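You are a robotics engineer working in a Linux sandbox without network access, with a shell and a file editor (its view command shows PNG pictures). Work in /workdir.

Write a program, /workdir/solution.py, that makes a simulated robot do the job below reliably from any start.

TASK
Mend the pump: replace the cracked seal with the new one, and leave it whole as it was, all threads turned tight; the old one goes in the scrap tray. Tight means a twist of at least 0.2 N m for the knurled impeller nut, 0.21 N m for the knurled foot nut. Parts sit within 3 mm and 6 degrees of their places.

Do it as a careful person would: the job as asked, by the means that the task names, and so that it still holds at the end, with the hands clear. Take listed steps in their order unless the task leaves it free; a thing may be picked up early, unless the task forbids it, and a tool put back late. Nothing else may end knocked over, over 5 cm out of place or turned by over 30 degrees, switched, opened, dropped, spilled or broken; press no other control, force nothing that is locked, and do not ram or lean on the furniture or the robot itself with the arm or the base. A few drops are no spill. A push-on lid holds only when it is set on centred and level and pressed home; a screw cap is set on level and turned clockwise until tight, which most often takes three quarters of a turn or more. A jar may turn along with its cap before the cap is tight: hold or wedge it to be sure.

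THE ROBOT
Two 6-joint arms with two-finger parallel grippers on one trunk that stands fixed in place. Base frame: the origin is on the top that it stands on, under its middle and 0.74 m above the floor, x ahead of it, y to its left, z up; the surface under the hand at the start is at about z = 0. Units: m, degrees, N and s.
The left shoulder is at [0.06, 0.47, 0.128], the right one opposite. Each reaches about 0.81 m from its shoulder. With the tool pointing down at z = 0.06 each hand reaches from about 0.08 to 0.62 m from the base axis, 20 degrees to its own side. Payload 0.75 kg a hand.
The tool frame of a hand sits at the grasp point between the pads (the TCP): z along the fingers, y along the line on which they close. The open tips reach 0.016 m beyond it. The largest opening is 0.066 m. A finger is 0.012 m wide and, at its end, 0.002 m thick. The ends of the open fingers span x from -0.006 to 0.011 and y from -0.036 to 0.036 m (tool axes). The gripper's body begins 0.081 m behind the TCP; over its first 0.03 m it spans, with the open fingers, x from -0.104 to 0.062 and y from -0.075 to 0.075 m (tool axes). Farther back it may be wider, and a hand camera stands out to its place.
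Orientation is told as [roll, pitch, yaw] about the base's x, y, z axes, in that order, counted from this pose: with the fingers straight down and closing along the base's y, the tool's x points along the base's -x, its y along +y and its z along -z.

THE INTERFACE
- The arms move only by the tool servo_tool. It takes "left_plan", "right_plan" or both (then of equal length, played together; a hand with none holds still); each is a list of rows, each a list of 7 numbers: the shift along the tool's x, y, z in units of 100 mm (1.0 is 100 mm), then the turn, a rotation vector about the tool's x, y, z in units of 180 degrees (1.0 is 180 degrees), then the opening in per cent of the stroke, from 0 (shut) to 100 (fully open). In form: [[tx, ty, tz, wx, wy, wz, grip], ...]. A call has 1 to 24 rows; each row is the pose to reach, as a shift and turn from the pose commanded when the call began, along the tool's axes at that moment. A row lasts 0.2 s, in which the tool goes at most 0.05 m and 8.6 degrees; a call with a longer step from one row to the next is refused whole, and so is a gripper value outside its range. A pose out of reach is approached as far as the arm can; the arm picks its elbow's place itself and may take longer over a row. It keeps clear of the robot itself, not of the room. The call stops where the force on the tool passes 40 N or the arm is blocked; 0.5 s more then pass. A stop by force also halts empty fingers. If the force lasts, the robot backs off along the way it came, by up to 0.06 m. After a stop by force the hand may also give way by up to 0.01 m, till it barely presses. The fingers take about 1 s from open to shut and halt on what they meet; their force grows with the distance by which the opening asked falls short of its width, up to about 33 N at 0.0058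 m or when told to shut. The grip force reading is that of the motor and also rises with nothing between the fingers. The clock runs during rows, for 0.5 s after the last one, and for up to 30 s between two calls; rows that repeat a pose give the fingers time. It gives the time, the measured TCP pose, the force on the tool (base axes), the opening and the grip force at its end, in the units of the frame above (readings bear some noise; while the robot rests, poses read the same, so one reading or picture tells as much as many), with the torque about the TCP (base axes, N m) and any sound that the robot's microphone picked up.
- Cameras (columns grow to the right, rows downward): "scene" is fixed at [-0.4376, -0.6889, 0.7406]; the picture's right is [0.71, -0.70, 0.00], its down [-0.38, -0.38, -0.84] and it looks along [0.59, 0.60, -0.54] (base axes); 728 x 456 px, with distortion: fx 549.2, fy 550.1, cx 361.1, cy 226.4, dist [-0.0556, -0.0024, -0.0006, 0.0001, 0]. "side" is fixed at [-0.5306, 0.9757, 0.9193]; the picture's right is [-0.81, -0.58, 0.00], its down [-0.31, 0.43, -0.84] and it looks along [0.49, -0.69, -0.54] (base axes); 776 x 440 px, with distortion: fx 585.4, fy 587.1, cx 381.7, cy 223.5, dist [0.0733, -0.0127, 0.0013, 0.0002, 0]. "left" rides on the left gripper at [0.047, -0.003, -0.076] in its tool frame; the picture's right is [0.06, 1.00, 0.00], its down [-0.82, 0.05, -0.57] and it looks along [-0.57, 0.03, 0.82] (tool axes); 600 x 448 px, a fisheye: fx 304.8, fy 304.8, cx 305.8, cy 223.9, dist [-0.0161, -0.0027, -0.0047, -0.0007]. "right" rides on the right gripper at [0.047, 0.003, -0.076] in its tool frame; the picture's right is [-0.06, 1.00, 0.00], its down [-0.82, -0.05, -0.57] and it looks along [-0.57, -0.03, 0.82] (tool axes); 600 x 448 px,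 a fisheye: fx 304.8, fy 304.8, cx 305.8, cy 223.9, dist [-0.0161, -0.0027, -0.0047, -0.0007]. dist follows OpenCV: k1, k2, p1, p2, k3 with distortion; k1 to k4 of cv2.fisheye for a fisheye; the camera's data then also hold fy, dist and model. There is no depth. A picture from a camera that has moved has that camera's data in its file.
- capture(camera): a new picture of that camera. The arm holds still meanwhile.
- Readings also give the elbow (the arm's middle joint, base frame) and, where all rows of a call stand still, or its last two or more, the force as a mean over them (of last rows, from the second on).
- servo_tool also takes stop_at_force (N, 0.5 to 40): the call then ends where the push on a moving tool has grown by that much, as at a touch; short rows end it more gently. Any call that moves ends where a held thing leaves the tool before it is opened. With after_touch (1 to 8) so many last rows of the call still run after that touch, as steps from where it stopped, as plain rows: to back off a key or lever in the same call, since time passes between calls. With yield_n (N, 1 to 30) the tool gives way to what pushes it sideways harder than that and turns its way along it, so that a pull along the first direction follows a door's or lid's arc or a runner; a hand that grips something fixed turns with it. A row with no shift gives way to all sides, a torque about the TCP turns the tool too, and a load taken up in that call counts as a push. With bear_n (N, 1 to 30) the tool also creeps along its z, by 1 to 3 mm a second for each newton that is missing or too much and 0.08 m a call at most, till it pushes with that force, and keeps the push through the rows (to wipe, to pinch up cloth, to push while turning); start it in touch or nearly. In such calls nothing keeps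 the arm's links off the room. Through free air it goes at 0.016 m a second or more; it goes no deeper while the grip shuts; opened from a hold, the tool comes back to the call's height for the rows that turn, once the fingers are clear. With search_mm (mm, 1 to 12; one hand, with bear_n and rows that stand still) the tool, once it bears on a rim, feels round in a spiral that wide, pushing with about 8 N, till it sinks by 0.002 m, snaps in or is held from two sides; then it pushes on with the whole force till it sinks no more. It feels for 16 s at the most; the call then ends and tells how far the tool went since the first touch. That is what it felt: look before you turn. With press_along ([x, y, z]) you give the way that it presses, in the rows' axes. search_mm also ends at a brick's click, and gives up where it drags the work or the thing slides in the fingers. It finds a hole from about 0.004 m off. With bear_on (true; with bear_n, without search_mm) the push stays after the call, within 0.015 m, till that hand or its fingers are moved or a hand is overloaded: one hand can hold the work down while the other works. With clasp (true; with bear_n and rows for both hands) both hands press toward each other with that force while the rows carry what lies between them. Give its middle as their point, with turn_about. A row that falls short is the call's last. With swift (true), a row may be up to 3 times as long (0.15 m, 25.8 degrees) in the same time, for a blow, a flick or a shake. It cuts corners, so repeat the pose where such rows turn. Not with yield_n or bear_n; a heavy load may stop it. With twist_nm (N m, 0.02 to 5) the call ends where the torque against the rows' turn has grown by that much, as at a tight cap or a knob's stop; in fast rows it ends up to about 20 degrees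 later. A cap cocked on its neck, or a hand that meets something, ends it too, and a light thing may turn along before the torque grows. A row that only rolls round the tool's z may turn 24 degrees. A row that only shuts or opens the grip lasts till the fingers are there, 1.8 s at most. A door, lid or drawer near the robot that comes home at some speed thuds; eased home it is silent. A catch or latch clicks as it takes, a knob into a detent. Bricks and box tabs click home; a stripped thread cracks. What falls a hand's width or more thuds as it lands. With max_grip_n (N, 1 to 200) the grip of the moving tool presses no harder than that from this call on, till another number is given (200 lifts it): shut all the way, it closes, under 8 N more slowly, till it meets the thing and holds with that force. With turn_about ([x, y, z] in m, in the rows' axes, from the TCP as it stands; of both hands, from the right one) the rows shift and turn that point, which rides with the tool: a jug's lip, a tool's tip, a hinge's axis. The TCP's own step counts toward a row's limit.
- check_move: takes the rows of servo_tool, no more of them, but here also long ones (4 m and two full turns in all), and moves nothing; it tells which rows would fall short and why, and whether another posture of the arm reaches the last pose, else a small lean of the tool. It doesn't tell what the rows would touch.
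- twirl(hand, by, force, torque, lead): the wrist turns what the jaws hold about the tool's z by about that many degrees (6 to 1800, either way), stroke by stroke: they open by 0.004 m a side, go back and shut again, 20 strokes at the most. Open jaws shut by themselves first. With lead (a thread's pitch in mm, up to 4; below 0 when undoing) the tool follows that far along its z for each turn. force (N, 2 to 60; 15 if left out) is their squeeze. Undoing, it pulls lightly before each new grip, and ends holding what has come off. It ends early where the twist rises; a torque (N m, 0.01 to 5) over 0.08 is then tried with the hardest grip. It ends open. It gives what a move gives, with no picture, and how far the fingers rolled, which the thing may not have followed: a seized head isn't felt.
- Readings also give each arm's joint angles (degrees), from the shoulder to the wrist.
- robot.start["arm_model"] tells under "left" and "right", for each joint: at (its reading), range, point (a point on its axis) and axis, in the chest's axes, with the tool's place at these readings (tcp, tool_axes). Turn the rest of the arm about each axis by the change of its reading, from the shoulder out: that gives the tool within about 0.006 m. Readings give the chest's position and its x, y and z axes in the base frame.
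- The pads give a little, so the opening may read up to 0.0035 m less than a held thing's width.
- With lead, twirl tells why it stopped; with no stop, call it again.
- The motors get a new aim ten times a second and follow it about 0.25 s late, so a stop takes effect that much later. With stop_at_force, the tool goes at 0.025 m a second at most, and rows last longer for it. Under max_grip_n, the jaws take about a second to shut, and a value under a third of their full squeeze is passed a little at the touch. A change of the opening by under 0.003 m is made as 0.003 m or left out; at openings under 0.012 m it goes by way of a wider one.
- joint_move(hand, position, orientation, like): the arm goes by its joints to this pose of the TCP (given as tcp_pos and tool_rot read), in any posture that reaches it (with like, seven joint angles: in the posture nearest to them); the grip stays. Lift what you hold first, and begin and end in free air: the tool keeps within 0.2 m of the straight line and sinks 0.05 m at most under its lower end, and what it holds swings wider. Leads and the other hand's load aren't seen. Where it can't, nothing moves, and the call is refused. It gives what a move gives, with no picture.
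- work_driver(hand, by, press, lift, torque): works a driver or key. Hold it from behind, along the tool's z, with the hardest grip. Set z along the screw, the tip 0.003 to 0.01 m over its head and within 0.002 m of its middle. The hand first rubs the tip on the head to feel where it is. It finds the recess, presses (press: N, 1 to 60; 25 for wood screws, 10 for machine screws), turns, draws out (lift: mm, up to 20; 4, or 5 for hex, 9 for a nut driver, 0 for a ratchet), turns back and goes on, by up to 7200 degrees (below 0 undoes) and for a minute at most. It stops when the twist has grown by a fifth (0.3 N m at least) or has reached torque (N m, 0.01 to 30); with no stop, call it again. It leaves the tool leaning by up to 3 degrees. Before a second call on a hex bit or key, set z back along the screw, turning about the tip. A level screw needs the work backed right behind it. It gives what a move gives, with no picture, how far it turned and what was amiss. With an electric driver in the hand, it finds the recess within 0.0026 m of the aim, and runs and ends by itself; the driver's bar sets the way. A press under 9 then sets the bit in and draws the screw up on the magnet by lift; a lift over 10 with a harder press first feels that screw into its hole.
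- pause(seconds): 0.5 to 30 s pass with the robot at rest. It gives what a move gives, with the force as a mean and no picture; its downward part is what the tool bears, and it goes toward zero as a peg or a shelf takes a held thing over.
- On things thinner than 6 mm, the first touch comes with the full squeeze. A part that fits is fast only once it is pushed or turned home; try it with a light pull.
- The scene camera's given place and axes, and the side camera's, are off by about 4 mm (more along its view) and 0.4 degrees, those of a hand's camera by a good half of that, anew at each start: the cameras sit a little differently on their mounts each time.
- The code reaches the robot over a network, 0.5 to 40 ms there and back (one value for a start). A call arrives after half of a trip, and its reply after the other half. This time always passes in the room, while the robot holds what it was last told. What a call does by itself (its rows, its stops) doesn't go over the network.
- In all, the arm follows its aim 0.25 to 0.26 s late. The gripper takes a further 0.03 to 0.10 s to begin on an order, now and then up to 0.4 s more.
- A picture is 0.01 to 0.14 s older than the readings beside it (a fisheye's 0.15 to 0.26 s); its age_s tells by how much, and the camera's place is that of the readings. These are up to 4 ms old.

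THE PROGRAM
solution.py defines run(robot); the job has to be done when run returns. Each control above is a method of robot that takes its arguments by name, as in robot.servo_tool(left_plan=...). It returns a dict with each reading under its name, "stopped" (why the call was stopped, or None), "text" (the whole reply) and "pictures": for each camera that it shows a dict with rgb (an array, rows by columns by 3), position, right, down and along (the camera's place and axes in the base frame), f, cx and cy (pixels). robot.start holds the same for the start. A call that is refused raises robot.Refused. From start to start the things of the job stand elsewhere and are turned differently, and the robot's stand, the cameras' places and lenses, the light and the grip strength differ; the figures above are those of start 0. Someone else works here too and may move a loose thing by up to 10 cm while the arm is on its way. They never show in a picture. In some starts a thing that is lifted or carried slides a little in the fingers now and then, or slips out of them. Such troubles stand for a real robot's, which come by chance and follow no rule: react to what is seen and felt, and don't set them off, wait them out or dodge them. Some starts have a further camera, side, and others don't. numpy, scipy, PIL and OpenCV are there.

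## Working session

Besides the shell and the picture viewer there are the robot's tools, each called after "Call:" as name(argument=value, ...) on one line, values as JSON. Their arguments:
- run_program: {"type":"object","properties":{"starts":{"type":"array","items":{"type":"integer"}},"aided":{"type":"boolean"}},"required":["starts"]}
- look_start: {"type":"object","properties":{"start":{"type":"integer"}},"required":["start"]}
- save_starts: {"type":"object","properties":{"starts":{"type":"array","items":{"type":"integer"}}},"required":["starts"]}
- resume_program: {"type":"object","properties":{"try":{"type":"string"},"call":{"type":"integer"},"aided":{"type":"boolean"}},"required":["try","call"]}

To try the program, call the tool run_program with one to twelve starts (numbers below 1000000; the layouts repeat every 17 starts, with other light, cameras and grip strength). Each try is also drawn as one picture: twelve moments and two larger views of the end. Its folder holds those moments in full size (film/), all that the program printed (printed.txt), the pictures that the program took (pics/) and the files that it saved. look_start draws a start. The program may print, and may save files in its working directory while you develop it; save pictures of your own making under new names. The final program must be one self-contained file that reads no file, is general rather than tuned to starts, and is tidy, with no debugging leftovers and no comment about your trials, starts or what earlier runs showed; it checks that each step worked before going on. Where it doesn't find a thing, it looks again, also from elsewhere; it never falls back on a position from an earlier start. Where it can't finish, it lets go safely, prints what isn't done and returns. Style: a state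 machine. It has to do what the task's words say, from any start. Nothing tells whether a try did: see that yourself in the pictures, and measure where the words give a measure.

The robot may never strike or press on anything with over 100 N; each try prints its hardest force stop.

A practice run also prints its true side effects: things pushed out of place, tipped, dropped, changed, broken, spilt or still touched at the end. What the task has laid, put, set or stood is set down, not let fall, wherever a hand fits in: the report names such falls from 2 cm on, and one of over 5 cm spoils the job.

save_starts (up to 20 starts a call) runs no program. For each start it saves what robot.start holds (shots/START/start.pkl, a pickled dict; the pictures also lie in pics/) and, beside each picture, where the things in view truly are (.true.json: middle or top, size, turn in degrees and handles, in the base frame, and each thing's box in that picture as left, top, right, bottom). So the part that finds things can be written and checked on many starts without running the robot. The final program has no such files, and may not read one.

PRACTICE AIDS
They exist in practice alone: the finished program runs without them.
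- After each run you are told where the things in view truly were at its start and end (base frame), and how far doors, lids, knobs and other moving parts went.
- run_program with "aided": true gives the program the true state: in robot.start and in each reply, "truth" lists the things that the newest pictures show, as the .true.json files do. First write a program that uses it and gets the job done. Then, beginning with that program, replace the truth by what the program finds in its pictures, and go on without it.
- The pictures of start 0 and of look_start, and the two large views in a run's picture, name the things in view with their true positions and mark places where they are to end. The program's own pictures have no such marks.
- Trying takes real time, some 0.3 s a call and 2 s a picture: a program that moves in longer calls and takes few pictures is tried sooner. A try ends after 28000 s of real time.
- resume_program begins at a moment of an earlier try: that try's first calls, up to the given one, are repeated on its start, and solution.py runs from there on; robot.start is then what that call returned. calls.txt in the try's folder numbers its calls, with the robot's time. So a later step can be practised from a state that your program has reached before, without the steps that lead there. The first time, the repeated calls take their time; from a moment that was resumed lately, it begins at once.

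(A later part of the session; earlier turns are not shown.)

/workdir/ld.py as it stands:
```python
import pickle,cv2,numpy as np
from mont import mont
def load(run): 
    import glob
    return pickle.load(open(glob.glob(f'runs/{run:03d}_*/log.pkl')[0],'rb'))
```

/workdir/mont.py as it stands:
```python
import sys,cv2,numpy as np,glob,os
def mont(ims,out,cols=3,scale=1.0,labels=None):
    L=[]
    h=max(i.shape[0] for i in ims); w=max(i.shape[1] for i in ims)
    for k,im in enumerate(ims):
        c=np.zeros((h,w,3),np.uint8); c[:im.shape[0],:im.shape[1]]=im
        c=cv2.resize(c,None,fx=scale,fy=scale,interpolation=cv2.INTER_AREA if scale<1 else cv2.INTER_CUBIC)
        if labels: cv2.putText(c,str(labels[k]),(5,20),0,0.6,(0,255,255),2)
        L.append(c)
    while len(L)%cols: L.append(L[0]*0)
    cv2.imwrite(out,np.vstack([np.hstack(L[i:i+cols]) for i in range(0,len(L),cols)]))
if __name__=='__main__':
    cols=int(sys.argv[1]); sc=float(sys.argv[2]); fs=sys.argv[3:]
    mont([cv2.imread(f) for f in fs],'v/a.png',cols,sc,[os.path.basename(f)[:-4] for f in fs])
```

View /workdir/v/a.png

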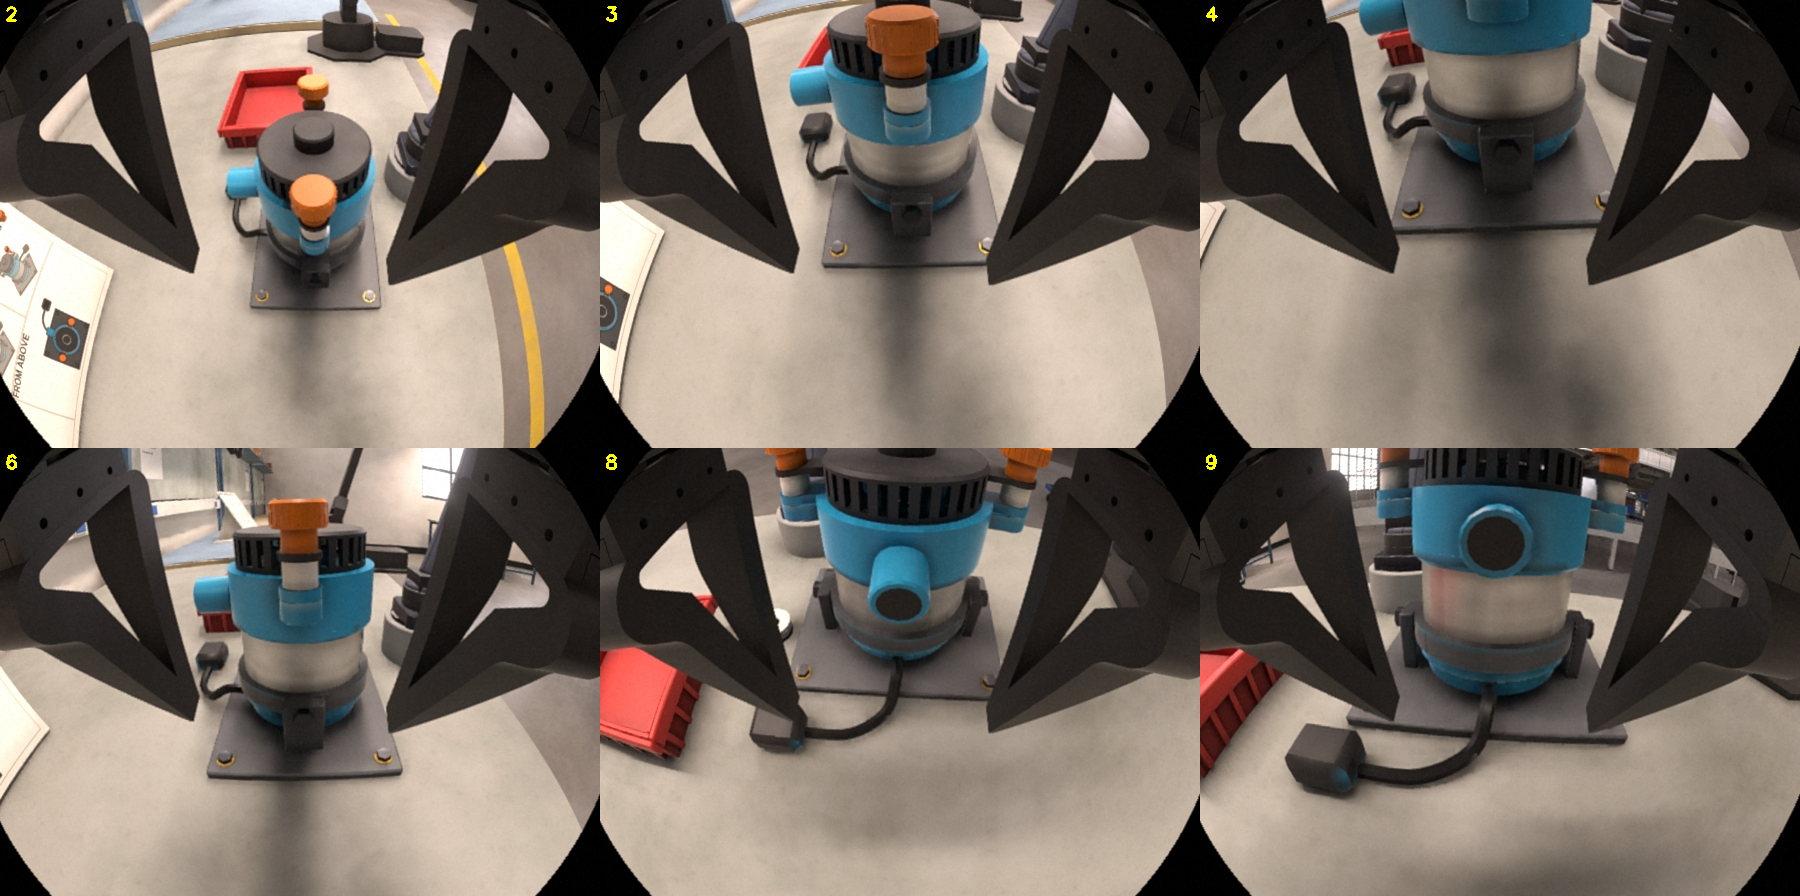

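```bash
cd /workdir; cat > vis.py <<'EOF'
import numpy as np, cv2
from scipy.spatial.transform import Rotation as Rot
R0=np.diag([-1.,1.,-1.])
def rpy2R(r): return Rot.from_euler('xyz',r,degrees=True).as_matrix()@R0
def R2rpy(R): return Rot.from_matrix(R@R0.T).as_euler('xyz',degrees=True)
def rv(R): return Rot.from_matrix(R).as_rotvec()
def ex(v): return Rot.from_rotvec(v).as_matrix()
def T(R=None,p=None):
    M=np.eye(4)
    if R is not None: M[:3,:3]=R
    if p is not None: M[:3,3]=p
    return M
def tw(x): return T(ex(x[3:6]),x[:3])
def untw(M): return np.r_[M[:3,3],rv(M[:3,:3])]
def inv(M): return T(M[:3,:3].T,-M[:3,:3].T@M[:3,3])
def ap(M,P): return np.asarray(P,float)@M[:3,:3].T+M[:3,3]
def mmdeg(x): return np.round(np.r_[x[:3]*1000,np.degrees(x[3:6])],2)
class Pic:
    def __init__(s,d):
        s.rgb=d['rgb']; s.f=np.array([d['f'],d.get('fy',d['f'])]); s.c=np.array([d['cx'],d['cy']]); s.k=np.array(d.get('dist',[0]*5),float); s.fish=d.get('model')=='fisheye'
        u,_,v=np.linalg.svd(np.c_[d['right'],d['down'],d['along']]); s.T=T(u@v,d['position'])
        s.img=cv2.GaussianBlur(s.rgb.astype(np.float32),(0,0),0.7)
        s.free=np.ones(s.rgb.shape[:2],np.uint8)
    def px(s,Q):
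        k=s.k
        if s.fish:
            r=np.hypot(Q[...,0],Q[...,1])+1e-12; t=np.arctan2(r,Q[...,2]); t2=np.minimum(t*t,1.7)
            return Q[...,:2]*(t*(1+t2*(k[0]+t2*(k[1]+t2*(k[2]+t2*k[3]))))/r)[...,None]*s.f+s.c
        x=Q[...,0]/Q[...,2]; y=Q[...,1]/Q[...,2]; r2=np.minimum(x*x+y*y,1.5); g=1+r2*(k[0]+r2*(k[1]+r2*k[4]))
        return np.stack([x*g+2*k[2]*x*y+k[3]*(r2+2*x*x),y*g+k[2]*(r2+2*y*y)+2*k[3]*x*y],-1)*s.f+s.c
    def proj(s,P,Tc=None): return s.px(ap(inv(s.T if Tc is None else Tc),P))
    def ray(s,uv):
        uv=np.asarray(uv,float); a=(uv-s.c)/s.f; b=a.copy()
        for _ in range(12):
            if s.fish:
                t=np.linalg.norm(b,axis=-1,keepdims=True)+1e-12; Q=np.concatenate([b/t*np.sin(t),np.cos(t)],-1)
            else: Q=np.concatenate([b,np.ones_like(b[...,:1])],-1)
            b=b+a-(s.px(Q)-s.c)/s.f
        return Q/np.linalg.norm(Q,axis=-1,keepdims=True)
    def onz(s,uv,z,Tc=None):
        Tc=s.T if Tc is None else Tc; d=s.ray(uv)@Tc[:3,:3].T
        return Tc[:3,3]+d*((z-Tc[2,3])/d[...,2])[...,None]
class Shape:
    """tubes: (x,y,z0,z1,r,rin); boxes: (x0,x1,y0,y1,z0,z1); rings: (x,y,z,r,n); lines: (a,b,n); sides: (x,y,z0,z1,r,n)"""
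    def __init__(s,tubes=(),boxes=(),rings=(),lines=(),sides=()):
        s.tubes,s.boxes,s.sides=list(tubes),list(boxes),list(sides); P=[np.zeros((0,3))];D=[np.zeros((0,3))]
        for x,y,z,r,n in rings:
            a=(np.arange(n)+.5)*2*np.pi/n
            P.append(np.c_[x+r*np.cos(a),y+r*np.sin(a),np.full(n,z)]); D.append(np.c_[-np.sin(a),np.cos(a),0*a])
        for a,b,n in lines:
            a,b=np.array(a,float),np.array(b,float)
            P.append(a+(b-a)*((np.arange(n)+.5)/n)[:,None]); D.append(np.tile((b-a)/np.linalg.norm(b-a),(n,1)))
        s.P,s.D=np.vstack(P),np.vstack(D)
    def edges(s,eye):
        P,D=[s.P],[s.D]
        for x,y,z0,z1,r,n in s.sides:
            d=eye[:2]-[x,y]; b=np.arccos(min(r/np.linalg.norm(d),1)); a=np.arctan2(d[1],d[0])
            for q in(a-b,a+b):
                P.append(np.c_[np.full(n,x+r*np.cos(q)),np.full(n,y+r*np.sin(q)),z0+(z1-z0)*(np.arange(n)+.5)/n]); D.append(np.tile([0,0,1.],(n,1)))
        return np.vstack(P),np.vstack(D)
    def hides(s,eye,P,shrink=0.0004):
        d=P-eye; d=np.where(np.abs(d)<1e-9,1e-9,d); hid=np.zeros(len(P),bool)
        for x,y,z0,z1,r,rin in s.tubes:
            ta,tb=(z0+shrink-eye[2])/d[:,2],(z1-shrink-eye[2])/d[:,2]
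            lo,hi=np.maximum(np.minimum(ta,tb),0),np.minimum(np.maximum(ta,tb),1)
            e=eye[:2]-[x,y]; tm=np.clip(-(d[:,:2]@e)/(d[:,0]**2+d[:,1]**2),lo,hi)
            rad=lambda t:np.linalg.norm(e+d[:,:2]*t[:,None],axis=1)
            h=(hi>lo)&(rad(tm)<r-shrink)
            if rin: h&=np.maximum(rad(lo),rad(hi))>rin+shrink
            hid|=h
        for b in s.boxes:
            ta,tb=(np.array(b[::2])+shrink-eye)/d,(np.array(b[1::2])-shrink-eye)/d
            hid|=np.minimum(np.maximum(ta,tb).min(1),1)>np.maximum(np.minimum(ta,tb).max(1),0)
        return hid
def seen(pic,Tc,things,k,more=()):
    """visible edge samples of things[k]: index, pixel, normal"""
    sh,M=things[k]; P,D=sh.edges(ap(inv(M),Tc[:3,3])); W=ap(M,P)
    uv=pic.proj(W,Tc); t=pic.proj(ap(M,P+D*1e-4),Tc)-uv; t/=np.linalg.norm(t,axis=1,keepdims=True)+1e-12
    h,w=pic.free.shape; ok=(uv[:,0]>3)&(uv[:,0]<w-4)&(uv[:,1]>3)&(uv[:,1]<h-4)
    ok[ok]=pic.free[np.round(uv[ok,1]).astype(int),np.round(uv[ok,0]).astype(int)]>0
    for s2,M2 in list(things)+list(more):
        I=inv(M2); ok&=~s2.hides(ap(I,Tc[:3,3]),ap(I,W))
    i=np.flatnonzero(ok)
    return i,uv[i],np.c_[t[i,1],-t[i,0]]
def profile(pic,uv,n,reach):
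    s=np.arange(-reach-1,reach+1.01,0.5); t=np.c_[-n[:,1],n[:,0]]; acc=0
    for o in(-1.2,0,1.2):
        q=(uv[:,None]+n[:,None]*s[None,:,None]+t[:,None]*o).astype(np.float32)
        acc=acc+cv2.remap(pic.img,q[...,0],q[...,1],cv2.INTER_LINEAR,borderMode=cv2.BORDER_REPLICATE)/3
    g=np.linalg.norm(acc[:,2:]-acc[:,:-2],axis=2)
    return s[1:-1],g
def find_edges(pic,uv,n,reach):
    if not len(uv): return np.zeros(0),np.zeros(0)
    s,g=profile(pic,uv,n,reach); a,b,c=g[:,:-2],g[:,1:-1],g[:,2:]; s=s[1:-1]
    sc=np.where((b>=a)&(b>c)&(b>3),np.sqrt(np.minimum(b,40))*np.exp(-0.7*(s/reach)**2),0)
    j=sc.argmax(1); i=np.arange(len(j)); a,b,c=a[i,j],b[i,j],c[i,j]
    off=s[j]+0.25*(a-c)/np.minimum(a-2*b+c,-1e-6)
    return off,np.where(sc[i,j]>0,np.minimum(b/15,1),0)
def draw(pic,Tc,things,zoom=2,col=(0,255,0),im=None):
    if im is None: im=cv2.resize(pic.rgb[:,:,::-1],None,fx=zoom,fy=zoom,interpolation=cv2.INTER_CUBIC)
    for k in range(len(things)):
        for u in seen(pic,Tc,things,k)[1]:
            cv2.circle(im,tuple(np.round(((u+.5)*zoom-.5)*16).astype(int)),12,col,-1,cv2.LINE_AA,4)
    return im
EOF
python3 -c "
from ld import *
from vis import *
log=load(3)
im=log[14][2]['rgb'][:,:,::-1]
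a=cv2.resize(im[0:220,140:480],None,fx=3,fy=3,interpolation=cv2.INTER_CUBIC)
b=cv2.resize(log[2][2]['rgb'][120:400,190:400,::-1],None,fx=2.35,fy=2.35,interpolation=cv2.INTER_CUBIC)
mont([a,b],'v/a.png',2)
"

```

```text
(no output)
```

View /workdir/v/a.png

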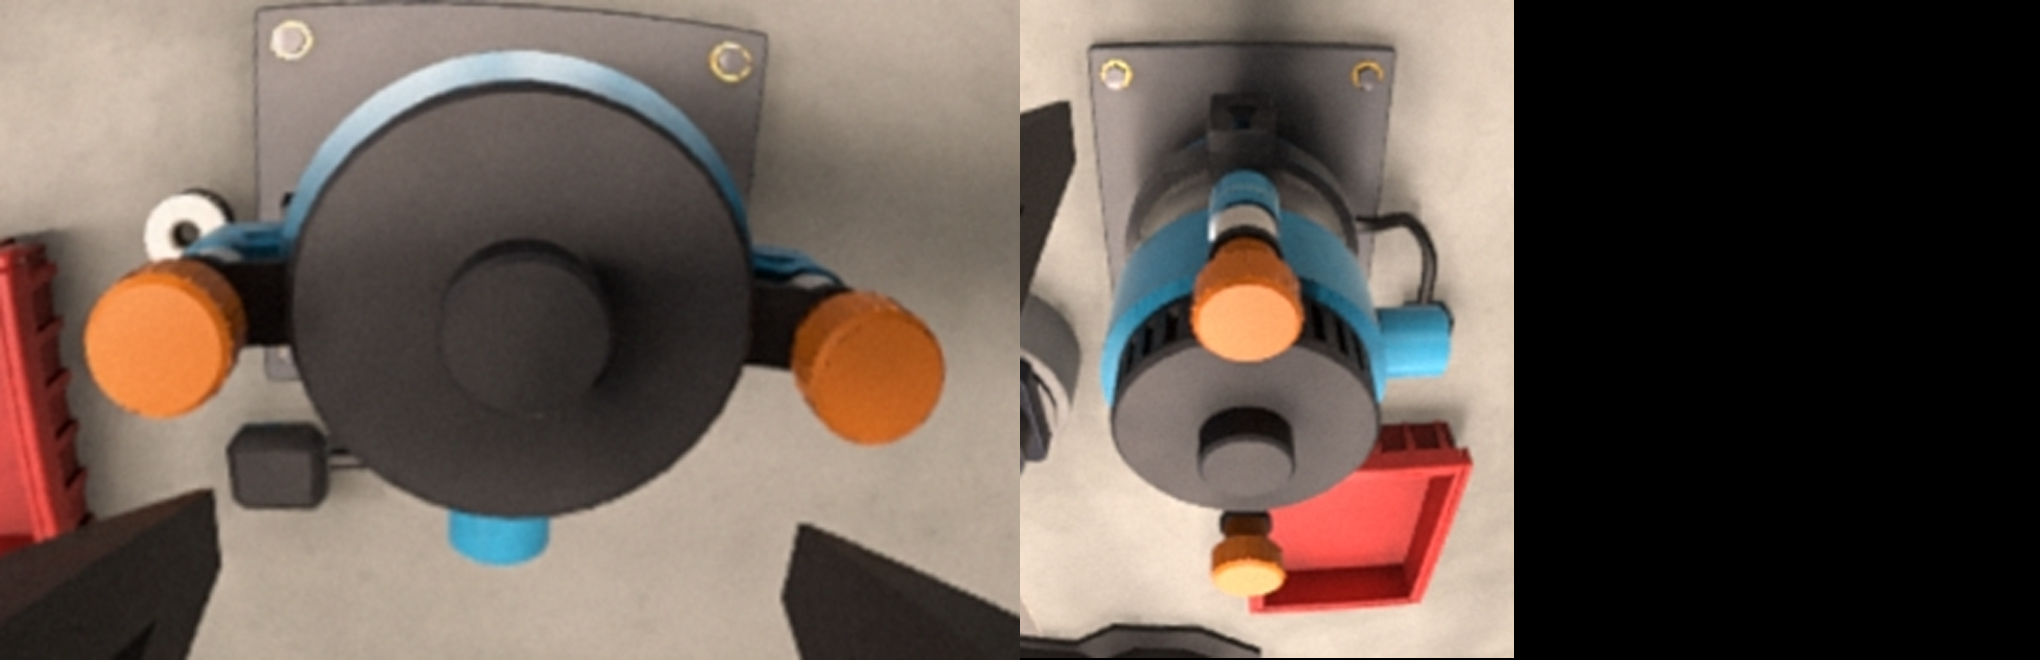

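```bash
cd /workdir; python3 -c "
import pickle
from vis import *
for s in range(17):
    d=pickle.load(open(f'shots/{s}/start.pkl','rb'))
    o=[]
    for side in ['left','right']:
        p=Pic(d['pictures'][side]); M=inv(T(rpy2R(d[side+'_tool_rot']),d[side+'_tcp_pos']))@p.T
        o.append((np.round(M[:3,3]*1000,1),np.round(np.degrees(rv(M[:3,:3])),1)))
    print(s,*o[0],*o[1],p.f,p.c,p.k,p.rgb.shape[:2],d['pictures']['scene']['rgb'].shape[:2])
"

```

```text
0 [ 47.3  -2.5 -75.6] [-28.  -26.5  83.6] [ 46.3   3.  -74.9] [-26.8 -28.6  90.2] [304.8 304.8] [305.8 223.9] [-0.0161 -0.0027 -0.0047 -0.0007] (448, 600) (456, 728)
1 [ 47.3  -3.2 -76. ] [-28.1 -26.5  83.5] [ 47.6   3.  -75.3] [-26.9 -28.6  90.2] [304.8 304.8] [305.8 223.9] [-0.0161 -0.0027 -0.0047 -0.0007] (448, 600) (456, 728)
2 [ 46.6  -3.2 -75.9] [-28.1 -26.4  83.6] [ 47.5   2.6 -75.1] [-27.  -28.4  90.1] [304.8 304.8] [305.8 223.9] [-0.0161 -0.0027 -0.0047 -0.0007] (448, 600) (456, 728)
3 [ 47.4  -2.3 -75.6] [-28.1 -26.5  83.5] [ 46.2   2.8 -74.9] [-26.9 -28.6  90.2] [304.8 304.8] [305.8 223.9] [-0.0161 -0.0027 -0.0047 -0.0007] (448, 600) (456, 728)
4 [ 47.   -2.5 -75.8] [-28.  -26.5  83.6] [ 46.1   2.9 -75.1] [-26.8 -28.6  90.1] [304.8 304.8] [305.8 223.9] [-0.0161 -0.0027 -0.0047 -0.0007] (448, 600) (456, 728)
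5 [ 46.8  -2.5 -75.4] [-28.2 -26.5  83.7] [ 46.5   2.7 -75. ] [-26.9 -28.5  90.3] [304.8 304.8] [305.8 223.9] [-0.0161 -0.0027 -0.0047 -0.0007] (448, 600) (456, 728)
6 [ 47.4  -2.9 -75.7] [-28.1 -26.5  83.6] [ 46.9   3.6 -75.2] [-26.8 -28.6  90.2] [304.8 304.8] [305.8 223.9] [-0.0161 -0.0027 -0.0047 -0.0007] (448, 600) (456, 728)
7 [ 47.3  -2.8 -75.5] [-28.1 -26.5  83.6] [ 48.3   3.8 -74.1] [-26.9 -28.7  90.2] [304.8 304.8] [305.8 223.9] [-0.0161 -0.0027 -0.0047 -0.0007] (448, 600) (456, 728)
8 [ 46.4  -2.8 -75.6] [-28.1 -26.4  83.6] [ 46.9   1.9 -75. ] [-27.  -28.5  90.2] [304.8 304.8] [305.8 223.9] [-0.0161 -0.0027 -0.0047 -0.0007] (448, 600) (456, 728)
9 [ 46.8  -3.5 -75.8] [-28.1 -26.5  83.6] [ 47.9   2.8 -75.2] [-26.9 -28.5  90.1] [304.8 304.8] [305.8 223.9] [-0.0161 -0.0027 -0.0047 -0.0007] (448, 600) (456, 728)
10 [ 46.6  -2.3 -75.9] [-28.1 -26.5  83.6] [ 47.    2.1 -75.2] [-26.9 -28.6  90.2] [304.8 304.8] [305.8 223.9] [-0.0161 -0.0027 -0.0047 -0.0007] (448, 600) (456, 728)
11 [ 47.   -2.2 -75.8] [-28.1 -26.6  83.6] [ 45.9   2.8 -74.9] [-26.9 -28.7  90.2] [304.8 304.8] [305.8 223.9] [-0.0161 -0.0027 -0.0047 -0.0007] (448, 600) (456, 728)
12 [ 47.2  -3.4 -75.8] [-28.1 -26.4  83.6] [ 47.6   2.8 -74.9] [-26.9 -28.5  90.2] [304.8 304.8] [305.8 223.9] [-0.0161 -0.0027 -0.0047 -0.0007] (448, 600) (456, 728)
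13 [ 46.9  -2.3 -75.7] [-28.1 -26.5  83.6] [ 46.3   2.9 -74.9] [-26.8 -28.6  90.2] [304.8 304.8] [305.8 223.9] [-0.0161 -0.0027 -0.0047 -0.0007] (448, 600) (456, 728)
14 [ 47.   -2.9 -75.7] [-28.1 -26.5  83.7] [ 47.5   2.  -75. ] [-26.9 -28.5  90.2] [304.8 304.8] [305.8 223.9] [-0.0161 -0.0027 -0.0047 -0.0007] (448, 600) (456, 728)
15 [ 46.5  -2.9 -76. ] [-28.1 -26.4  83.7] [ 47.5   2.4 -75.1] [-26.9 -28.5  90.2] [304.8 304.8] [305.8 223.9] [-0.0161 -0.0027 -0.0047 -0.0007] (448, 600) (456, 728)
16 [ 47.   -2.6 -75.7] [-28.1 -26.4  83.6] [ 46.3   3.3 -75.1] [-26.8 -28.6  90.2] [304.8 304.8] [305.8 223.9] [-0.0161 -0.0027 -0.0047 -0.0007] (448, 600) (456, 728)
```

```bash
cd /workdir; python3 -c "
import pickle
from vis import *
from mont import mont
ims=[]
for s in range(0,12):
    d=pickle.load(open(f'shots/{s}/start.pkl','rb'))
    im=d['pictures']['left']['rgb'][:,:,::-1]
    a=np.hstack([im[140:215,185:235],im[140:215,385:435]])
    a=cv2.resize(a,None,fx=4,fy=4,interpolation=cv2.INTER_CUBIC)
    for x in range(0,400,40): a[::4,x]=(0,255,0)
    for y in range(0,300,40): a[y,::4]=(0,255,0)
    ims.append(a)
mont(ims,'v/a.png',4,1,list(range(12)))
"

```

```text
(no output)
```

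View /workdir/v/a.png

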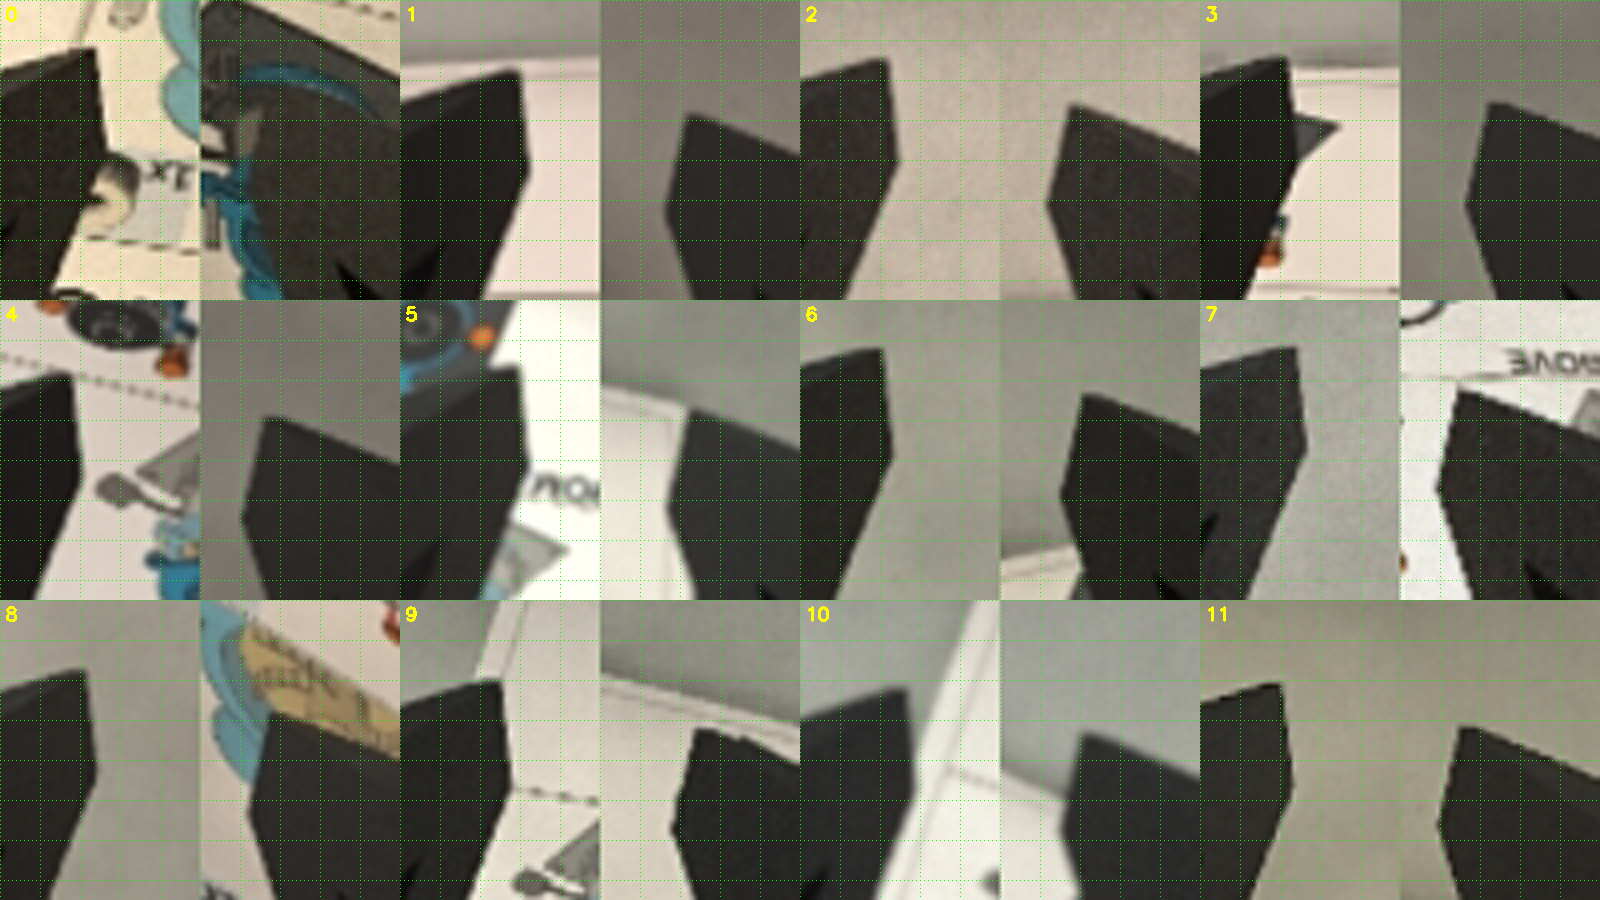

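```bash
cd /workdir; cat > fit.py <<'EOF'
from vis import *
from scipy.optimize import least_squares
def rough_mask(pic):
    m=np.ones(pic.rgb.shape[:2],np.uint8)
    cv2.fillPoly(m,[np.array([(220,150),(222,195),(150,448),(0,448),(0,205),(110,190)])],0)
    cv2.fillPoly(m,[np.array([(395,160),(392,205),(450,448),(600,448),(600,235),(500,205)])],0)
    yy,xx=np.mgrid[:448,:600]; m[np.hypot(xx-pic.c[0],yy-pic.c[1])>305]=0
    pic.free=m
def coarse(pic,Tc,things,ks,R=30):
    g=cv2.GaussianBlur(pic.img,(0,0),1.5); gx=cv2.Sobel(g,cv2.CV_32F,1,0)/8; gy=cv2.Sobel(g,cv2.CV_32F,0,1)/8
    xx,xy,yy=(gx*gx).sum(2),(gx*gy).sum(2),(gy*gy).sum(2)
    A=np.stack([(xx-yy),2*xy],-1)/(xx+yy+25)[...,None]*pic.free[...,None]; A=np.pad(A,((R+1,R+1),(R+1,R+1),(0,0)))
    best=(-1e9,)
    for roll in np.radians([-4,-2,0,2,4]):
        T2=Tc.copy(); T2[:3,:3]=ex([0,0,roll])@Tc[:3,:3]; S=0
        for k in ks:
            i,uv,n=seen(pic,T2,things,k)
            for (u,v),(a,b) in zip(np.round(uv).astype(int),n):
                S=S+A[v+1:v+2*R+2,u+1:u+2*R+2]@[a*a-b*b,2*a*b]
        j=np.unravel_index(S.argmax(),S.shape)
        if S[j]>best[0]: best=(S[j],T2,np.array([j[1]-R,j[0]-R]),uv.mean(0))
    _,T2,d,c=best; a,b=pic.ray(c),pic.ray(c+d)
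    return T2@T(ex(np.cross(b,a)))
def fitcam(pic,Tc,things,ks,sig=(0.01,0.05),reaches=(10,7,5,3,2,2),T0=None):
    T0=Tc if T0 is None else T0
    for reach in reaches:
        W=[];Q=[];N=[];w=[]
        for k in ks:
            i,uv,n=seen(pic,Tc,things,k); off,g=find_edges(pic,uv,n,reach)
            sh,M=things[k]; W.append(ap(M,sh.edges(ap(inv(M),Tc[:3,3]))[0][i])); Q.append(uv+n*off[:,None]); N.append(n); w.append(g)
        W,Q,N,w=map(np.concatenate,(W,Q,N,w))
        for it in range(4):
            f=lambda x:((pic.proj(W,Tc@tw(x))-Q)*N).sum(1)
            r=f(np.zeros(6)); J=np.stack([(f(e*1e-5)-r)/1e-5 for e in np.eye(6)],1)
            ww=w/(1+(r/(reach*0.25))**2)**2/1.0
            P=np.diag(1/np.repeat(sig,3)**2); H=J.T@(J*ww[:,None])+P
            Tc=Tc@tw(-np.linalg.solve(H,J.T@(ww*r)+P@untw(inv(T0)@Tc)))
    return Tc,np.mean((np.abs(r)<1)&(w>0)),np.linalg.inv(H)
def bundle(pics,Ts,build,par,free,iters=(4,3,2,2),cam_sig=(0.01,0.05),fixcam=False,verbose=True):
    """build(par,j)-> things,ks ; optimise named parameters and the camera poses"""
    par=dict(par); Ts=[t.copy() for t in Ts]; T0=[t.copy() for t in Ts]
    for reach in iters:
        obs=[]
        for j,(pic,Tc) in enumerate(zip(pics,Ts)):
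            things,ks=build(par,j); o=[]
            for k in ks:
                i,uv,n=seen(pic,Tc,things,k); off,g=find_edges(pic,uv,n,reach); o.append((k,i,uv+n*off[:,None],n,g))
            obs.append(o)
        def res(j,things,Tc):
            out=[]
            for k,i,q,n,g in obs[j]:
                sh,M=things[k]; out.append(((pics[j].proj(ap(M,sh.edges(ap(inv(M),Tc[:3,3]))[0][i]),Tc)-q)*n).sum(1))
            return np.concatenate(out)
        for it in range(3):
            nf=len(free); H=np.eye(nf+6*len(pics))*0; b=np.zeros(len(H)); allr=[]
            for j in range(len(pics)):
                th=build(par,j)[0]; r=res(j,th,Ts[j]); g=np.concatenate([o[4] for o in obs[j]])
                J=[(res(j,build({**par,k:par[k]+0.01},j)[0],Ts[j])-r)/0.01 for k in free]
                J+=[(res(j,th,Ts[j]@tw(e*1e-5))-r)/1e-5 for e in np.eye(6)]; J=np.stack(J,1)
                w=g/(1+(r/(reach*0.3))**2)**2; ix=np.r_[:nf,nf+6*j:nf+6*j+6]
                H[np.ix_(ix,ix)]+=J.T@(J*w[:,None]); b[ix]+=J.T@(w*r); allr.append(np.where(g>0,r,9))
                P=np.diag(1/np.repeat((1e-6,1e-6) if fixcam else cam_sig,3)**2); s=slice(nf+6*j,nf+6*j+6); H[s,s]+=P; b[s]+=P@untw(inv(T0[j])@Ts[j])
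            H[np.arange(nf),np.arange(nf)]+=1/2.**2
            x=-np.linalg.solve(H,b)
            for a,k in enumerate(free): par[k]+=x[a]
            Ts=[t@tw(x[nf+6*j:nf+6*j+6]) for j,t in enumerate(Ts)]
    sd=np.sqrt(np.diag(np.linalg.inv(H)))
    if verbose: print(' '.join(f'{k}={par[k]:.2f}({sd[a]:.2f})' for a,k in enumerate(free))); print('inl',[round(float(np.mean(np.abs(r)<0.7)),2) for r in allr])
    return par,Ts
EOF
cat > e1.py <<'EOF'
from ld import *
from fit import *
log=load(3); m=1e-3
pics=[Pic(l[2]) for l in log]
for p in pics: rough_mask(p)
top=Shape(tubes=[(0,0,.13,.158,.046,0),(0,.066,.163,.174,.014,0),(0,-.066,.163,.174,.014,0)],rings=[(0,0,.158,.046,60),(0,.066,.174,.014,24),(0,-.066,.174,.014,24),(0,0,.169,.014,20)])
things=[(top,T(p=[.145,.1,0]))]
Ts=[];ims=[]
idx=[0,1,2,10,11,12,13,14,15,16,18,19,20]
for i in idx:
    p=pics[i]; Tc=coarse(p,p.T,things,[0]); Tc,q,C=fitcam(p,Tc,things,[0],T0=p.T); Ts.append(Tc)
    print(i,round(q,2),np.round((Tc[:3,3]-p.T[:3,3])*1000,1),np.round(np.degrees(rv(Tc[:3,:3]@p.T[:3,:3].T)),1))
    if i in(2,14,11,19): ims.append(draw(p,Tc,things,im=draw(p,p.T,things,col=(0,0,255)))[:700,200:1000])
mont(ims,'v/a.png',2,0.8)
for i,Tc in zip(idx,Ts):
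    if i==14: print(pics[i].onz([(140+258/3,8/3),(140+767/3,36/3),(140+291/3,39/3),(140+731/3,61/3)],0.006,Tc)-[.145,.1,0])
    if i==2: print(pics[i].onz([(190+1090/2.35-1020/2.35,120+46/2.35),(190+(1394-1020)/2.35,120+48/2.35),(190+96/2.35,120+74/2.35),(190+347/2.35,120+74/2.35)],0.006,Tc)-[.145,.1,0])
EOF
python3 e1.py
```

```text
0 0.7 [-1.7 -2.3  3. ] [ 0.1 -3.3 -0.3]
1 0.53 [ 1.6 -2.7  2.2] [ 0.9 -2.6 -0.2]
2 0.65 [-0.9  6.9  7.3] [ 0.5 -3.5 -0.1]
10 0.58 [ 4.6  0.4 -0.9] [ 0.9 -1.7  0.1]
11 0.63 [6.6 5.3 4.4] [-1.1 -2.2  1.2]
12 0.62 [ 8.  -3.1  1.9] [-0.3 -1.3 -0. ]
13 0.7 [-0.1 -1.3  3.3] [-0.1 -3.  -0.2]
14 0.58 [-8.2 -4.7 -3.7] [-0.2 -5.2 -0.5]
15 0.71 [-2.5 -3.4  1. ] [-0.2 -3.1 -1.7]
16 0.87 [-0.7 -2.4 -2.1] [-1.3 -2.7  1. ]
18 0.69 [-9.7 -4.1 -9.5] [-0.5 -6.5 -0.5]
19 0.71 [-3.8 -0.7 -0.9] [-0.7 -3.2  0.4]
20 0.75 [ 0.8 -5.9 -0.3] [ 1.1 -1.7 -2. ]
[[-0.07151215  0.08783086  0.006     ]
 [ 0.07009952  0.08930091  0.006     ]
 [-0.05979294  0.07356224  0.006     ]
 [ 0.0585289   0.07547363  0.006     ]]
[[-0.06419379 -0.08589245  0.006     ]
 [-0.06341222  0.08286023  0.006     ]
 [-0.05190281 -0.07461749  0.006     ]
 [-0.05191291  0.07139435  0.006     ]]
```

View /workdir/v/a.png

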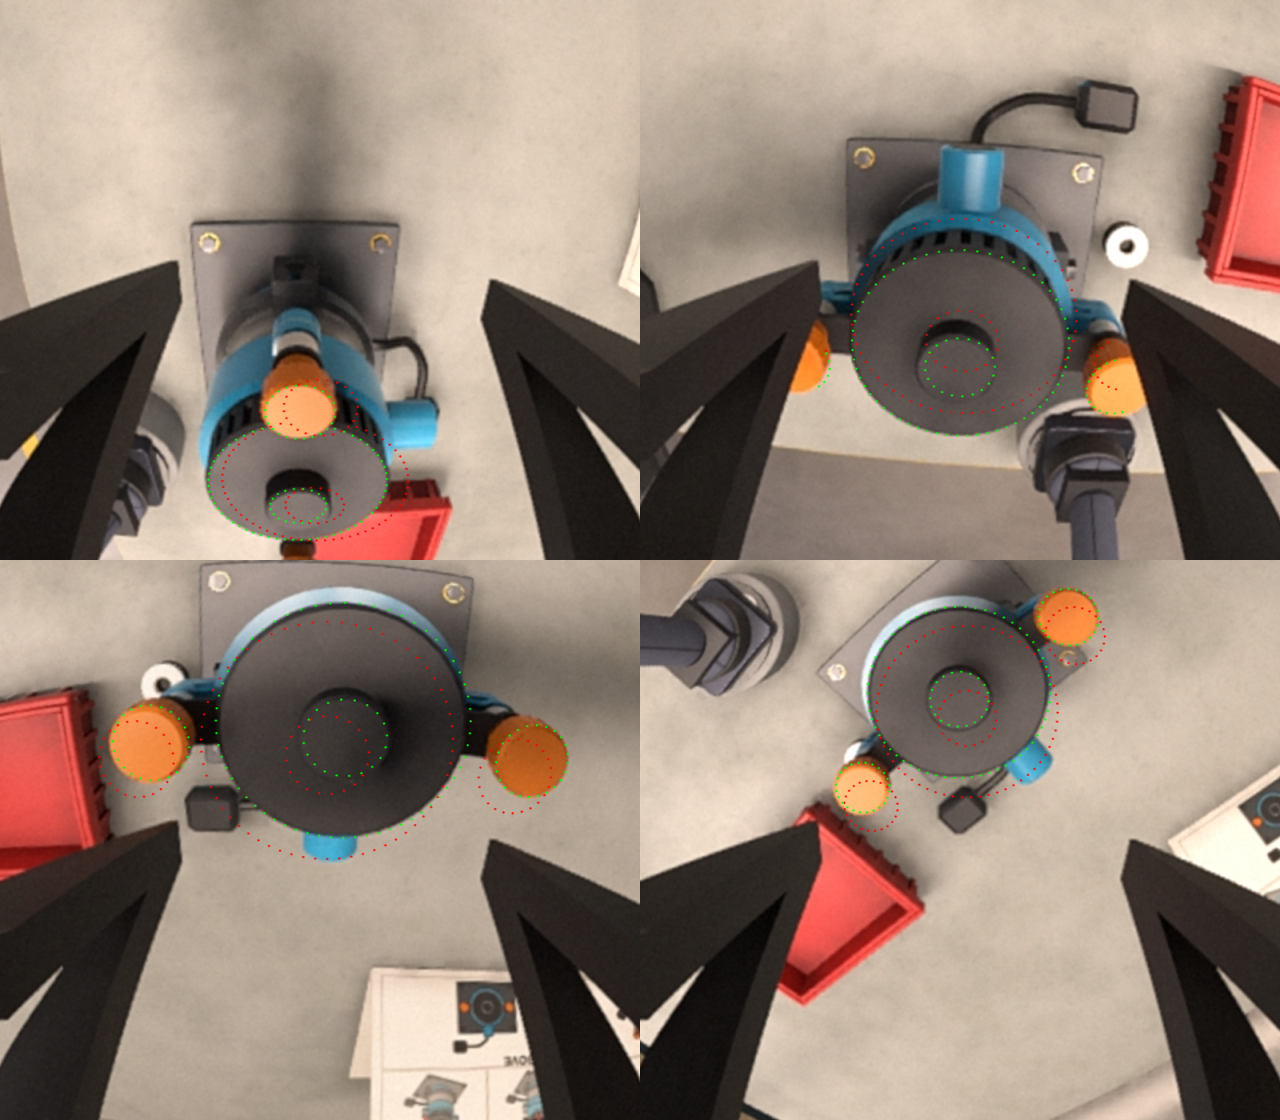

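```bash
cd /workdir; cat > e2.py <<'EOF'
from ld import *
from fit import *
log=load(3); m=1e-3
pics=[Pic(l[2]) for l in log]
for p in pics: rough_mask(p)
par=dict(px=65,py=85,pz=6,bx=54,by=74,bz=7,br=6.5,vr=52,v0=94,v1=130,sr=46,s1=158,s0=155,kr=15,k1=169,nr=13.7,n1=174,n0=163,mr=43,qr=10,q0=148,spr=9)
def build(p,j=0):
    p={k:v*m for k,v in p.items()}; globals().update(p)
    C=[(px,py),(-px,py),(-px,-py),(px,-py)]
    base=Shape(boxes=[(-px,px,-py,py,0,pz),(.05,.078,-.013,.013,.095,.121),(-.011,.011,-.064,.064,.006,.055),(-.009,.009,-.075,.075,.114,.148)],tubes=[(0,0,v0,v1,vr,0),(0,0,.05,v0,mr,0),(0,0,.02,.05,.049,0)],
      lines=[((*C[i],pz),(*C[(i+1)%4],pz),20) for i in range(4)],rings=[(a*bx,b*by,bz,br,12) for a in(1,-1) for b in(1,-1)]+[(0,0,v0,vr,60),(0,0,v1,vr,60)],sides=[(0,0,v0,v1,vr,6),(0,0,.055,v0,mr,6)])
    st=Shape(tubes=[(0,0,.13,s1,sr,0),(0,0,s1,k1,kr,0)],rings=[(0,0,s1,sr,60),(0,0,k1,kr,24)],sides=[(0,0,s1,k1,kr,4)])
    nut=Shape(tubes=[(0,0,n0,n1,nr,0),(0,0,q0,n0,qr,0),(0,0,.13,.144,spr,0)],rings=[(0,0,n1,nr,24),(0,0,n0,nr,24),(0,0,q0,qr,16)],sides=[(0,0,n0,n1,nr,3),(0,0,q0,n0,qr,3),(0,0,.13,.144,spr,3)])
    M=T(p=[.145,.1,0])
    return [(base,M),(st,M),(nut,M@T(p=[0,.066,0])),(nut,M@T(p=[0,-.066,0]))],[0,1,2,3]
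things,ks=build(par)
Ts=[]
for p in pics:
    Tc=coarse(p,p.T,things,ks); Tc,q,C=fitcam(p,Tc,things,ks,T0=p.T); Ts.append(Tc)
free=[k for k in par if k not in('n1','s0')]
par,Ts=bundle(pics,Ts,build,par,free,iters=(6,4,3))
things,ks=build(par)
for j,p in enumerate(pics): Ts[j]=fitcam(p,Ts[j],things,ks,T0=p.T)[0]
par,Ts=bundle(pics,Ts,build,par,free,iters=(3,2,2))
things,ks=build(par)
for i,(p,Tc) in enumerate(zip(pics,Ts)): print(i,np.round((Tc[:3,3]-p.T[:3,3])*1000,1),np.round(np.degrees(rv(Tc[:3,:3]@p.T[:3,:3].T)),1),log[i][3]['left_joint angles'])
mont([draw(pics[i],Ts[i],things)[:700,250:950] for i in(2,3,6,8,11,14)],'v/a.png',3,0.9)
pickle.dump((Ts,par),open('e2.pkl','wb'))
EOF
time python3 e2.py
```

```text
/workdir/fit.py:21: RuntimeWarning: Mean of empty slice.
  if S[j]>best[0]: best=(S[j],T2,np.array([j[1]-R,j[0]-R]),uv.mean(0))
numpy/_core/_methods.py:136: RuntimeWarning: invalid value encountered in divide
  ret = um.true_divide(
numpy/linalg/_linalg.py:2431: RuntimeWarning: invalid value encountered in det
  r = _umath_linalg.det(a, signature=signature)
Traceback (most recent call last):
  File "/workdir/e2.py", line 19, in <module>
    Tc=coarse(p,p.T,things,ks); Tc,q,C=fitcam(p,Tc,things,ks,T0=p.T); Ts.append(Tc)
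                                       ~~~~~~^^^^^^^^^^^^^^^^^^^^^^^
  File "/workdir/fit.py", line 37, in fitcam
    Tc=Tc@tw(-np.linalg.solve(H,J.T@(ww*r)+P@untw(inv(T0)@Tc)))
                                             ~~~~^^^^^^^^^^^^
  File "/workdir/vis.py", line 14, in untw
    def untw(M): return np.r_[M[:3,3],rv(M[:3,:3])]
                                      ~~^^^^^^^^^^
  File "/workdir/vis.py", line 6, in rv
    def rv(R): return Rot.from_matrix(R).as_rotvec()
                      ~~~~~~~~~~~~~~~^^^
  File "scipy/spatial/transform/_rotation.pyx", line 1159, in scipy.spatial.transform._rotation.Rotation.from_matrix
numpy.linalg.LinAlgError: SVD did not converge

real	0m1.090s
user	0m1.038s
sys	0m0.217s
```

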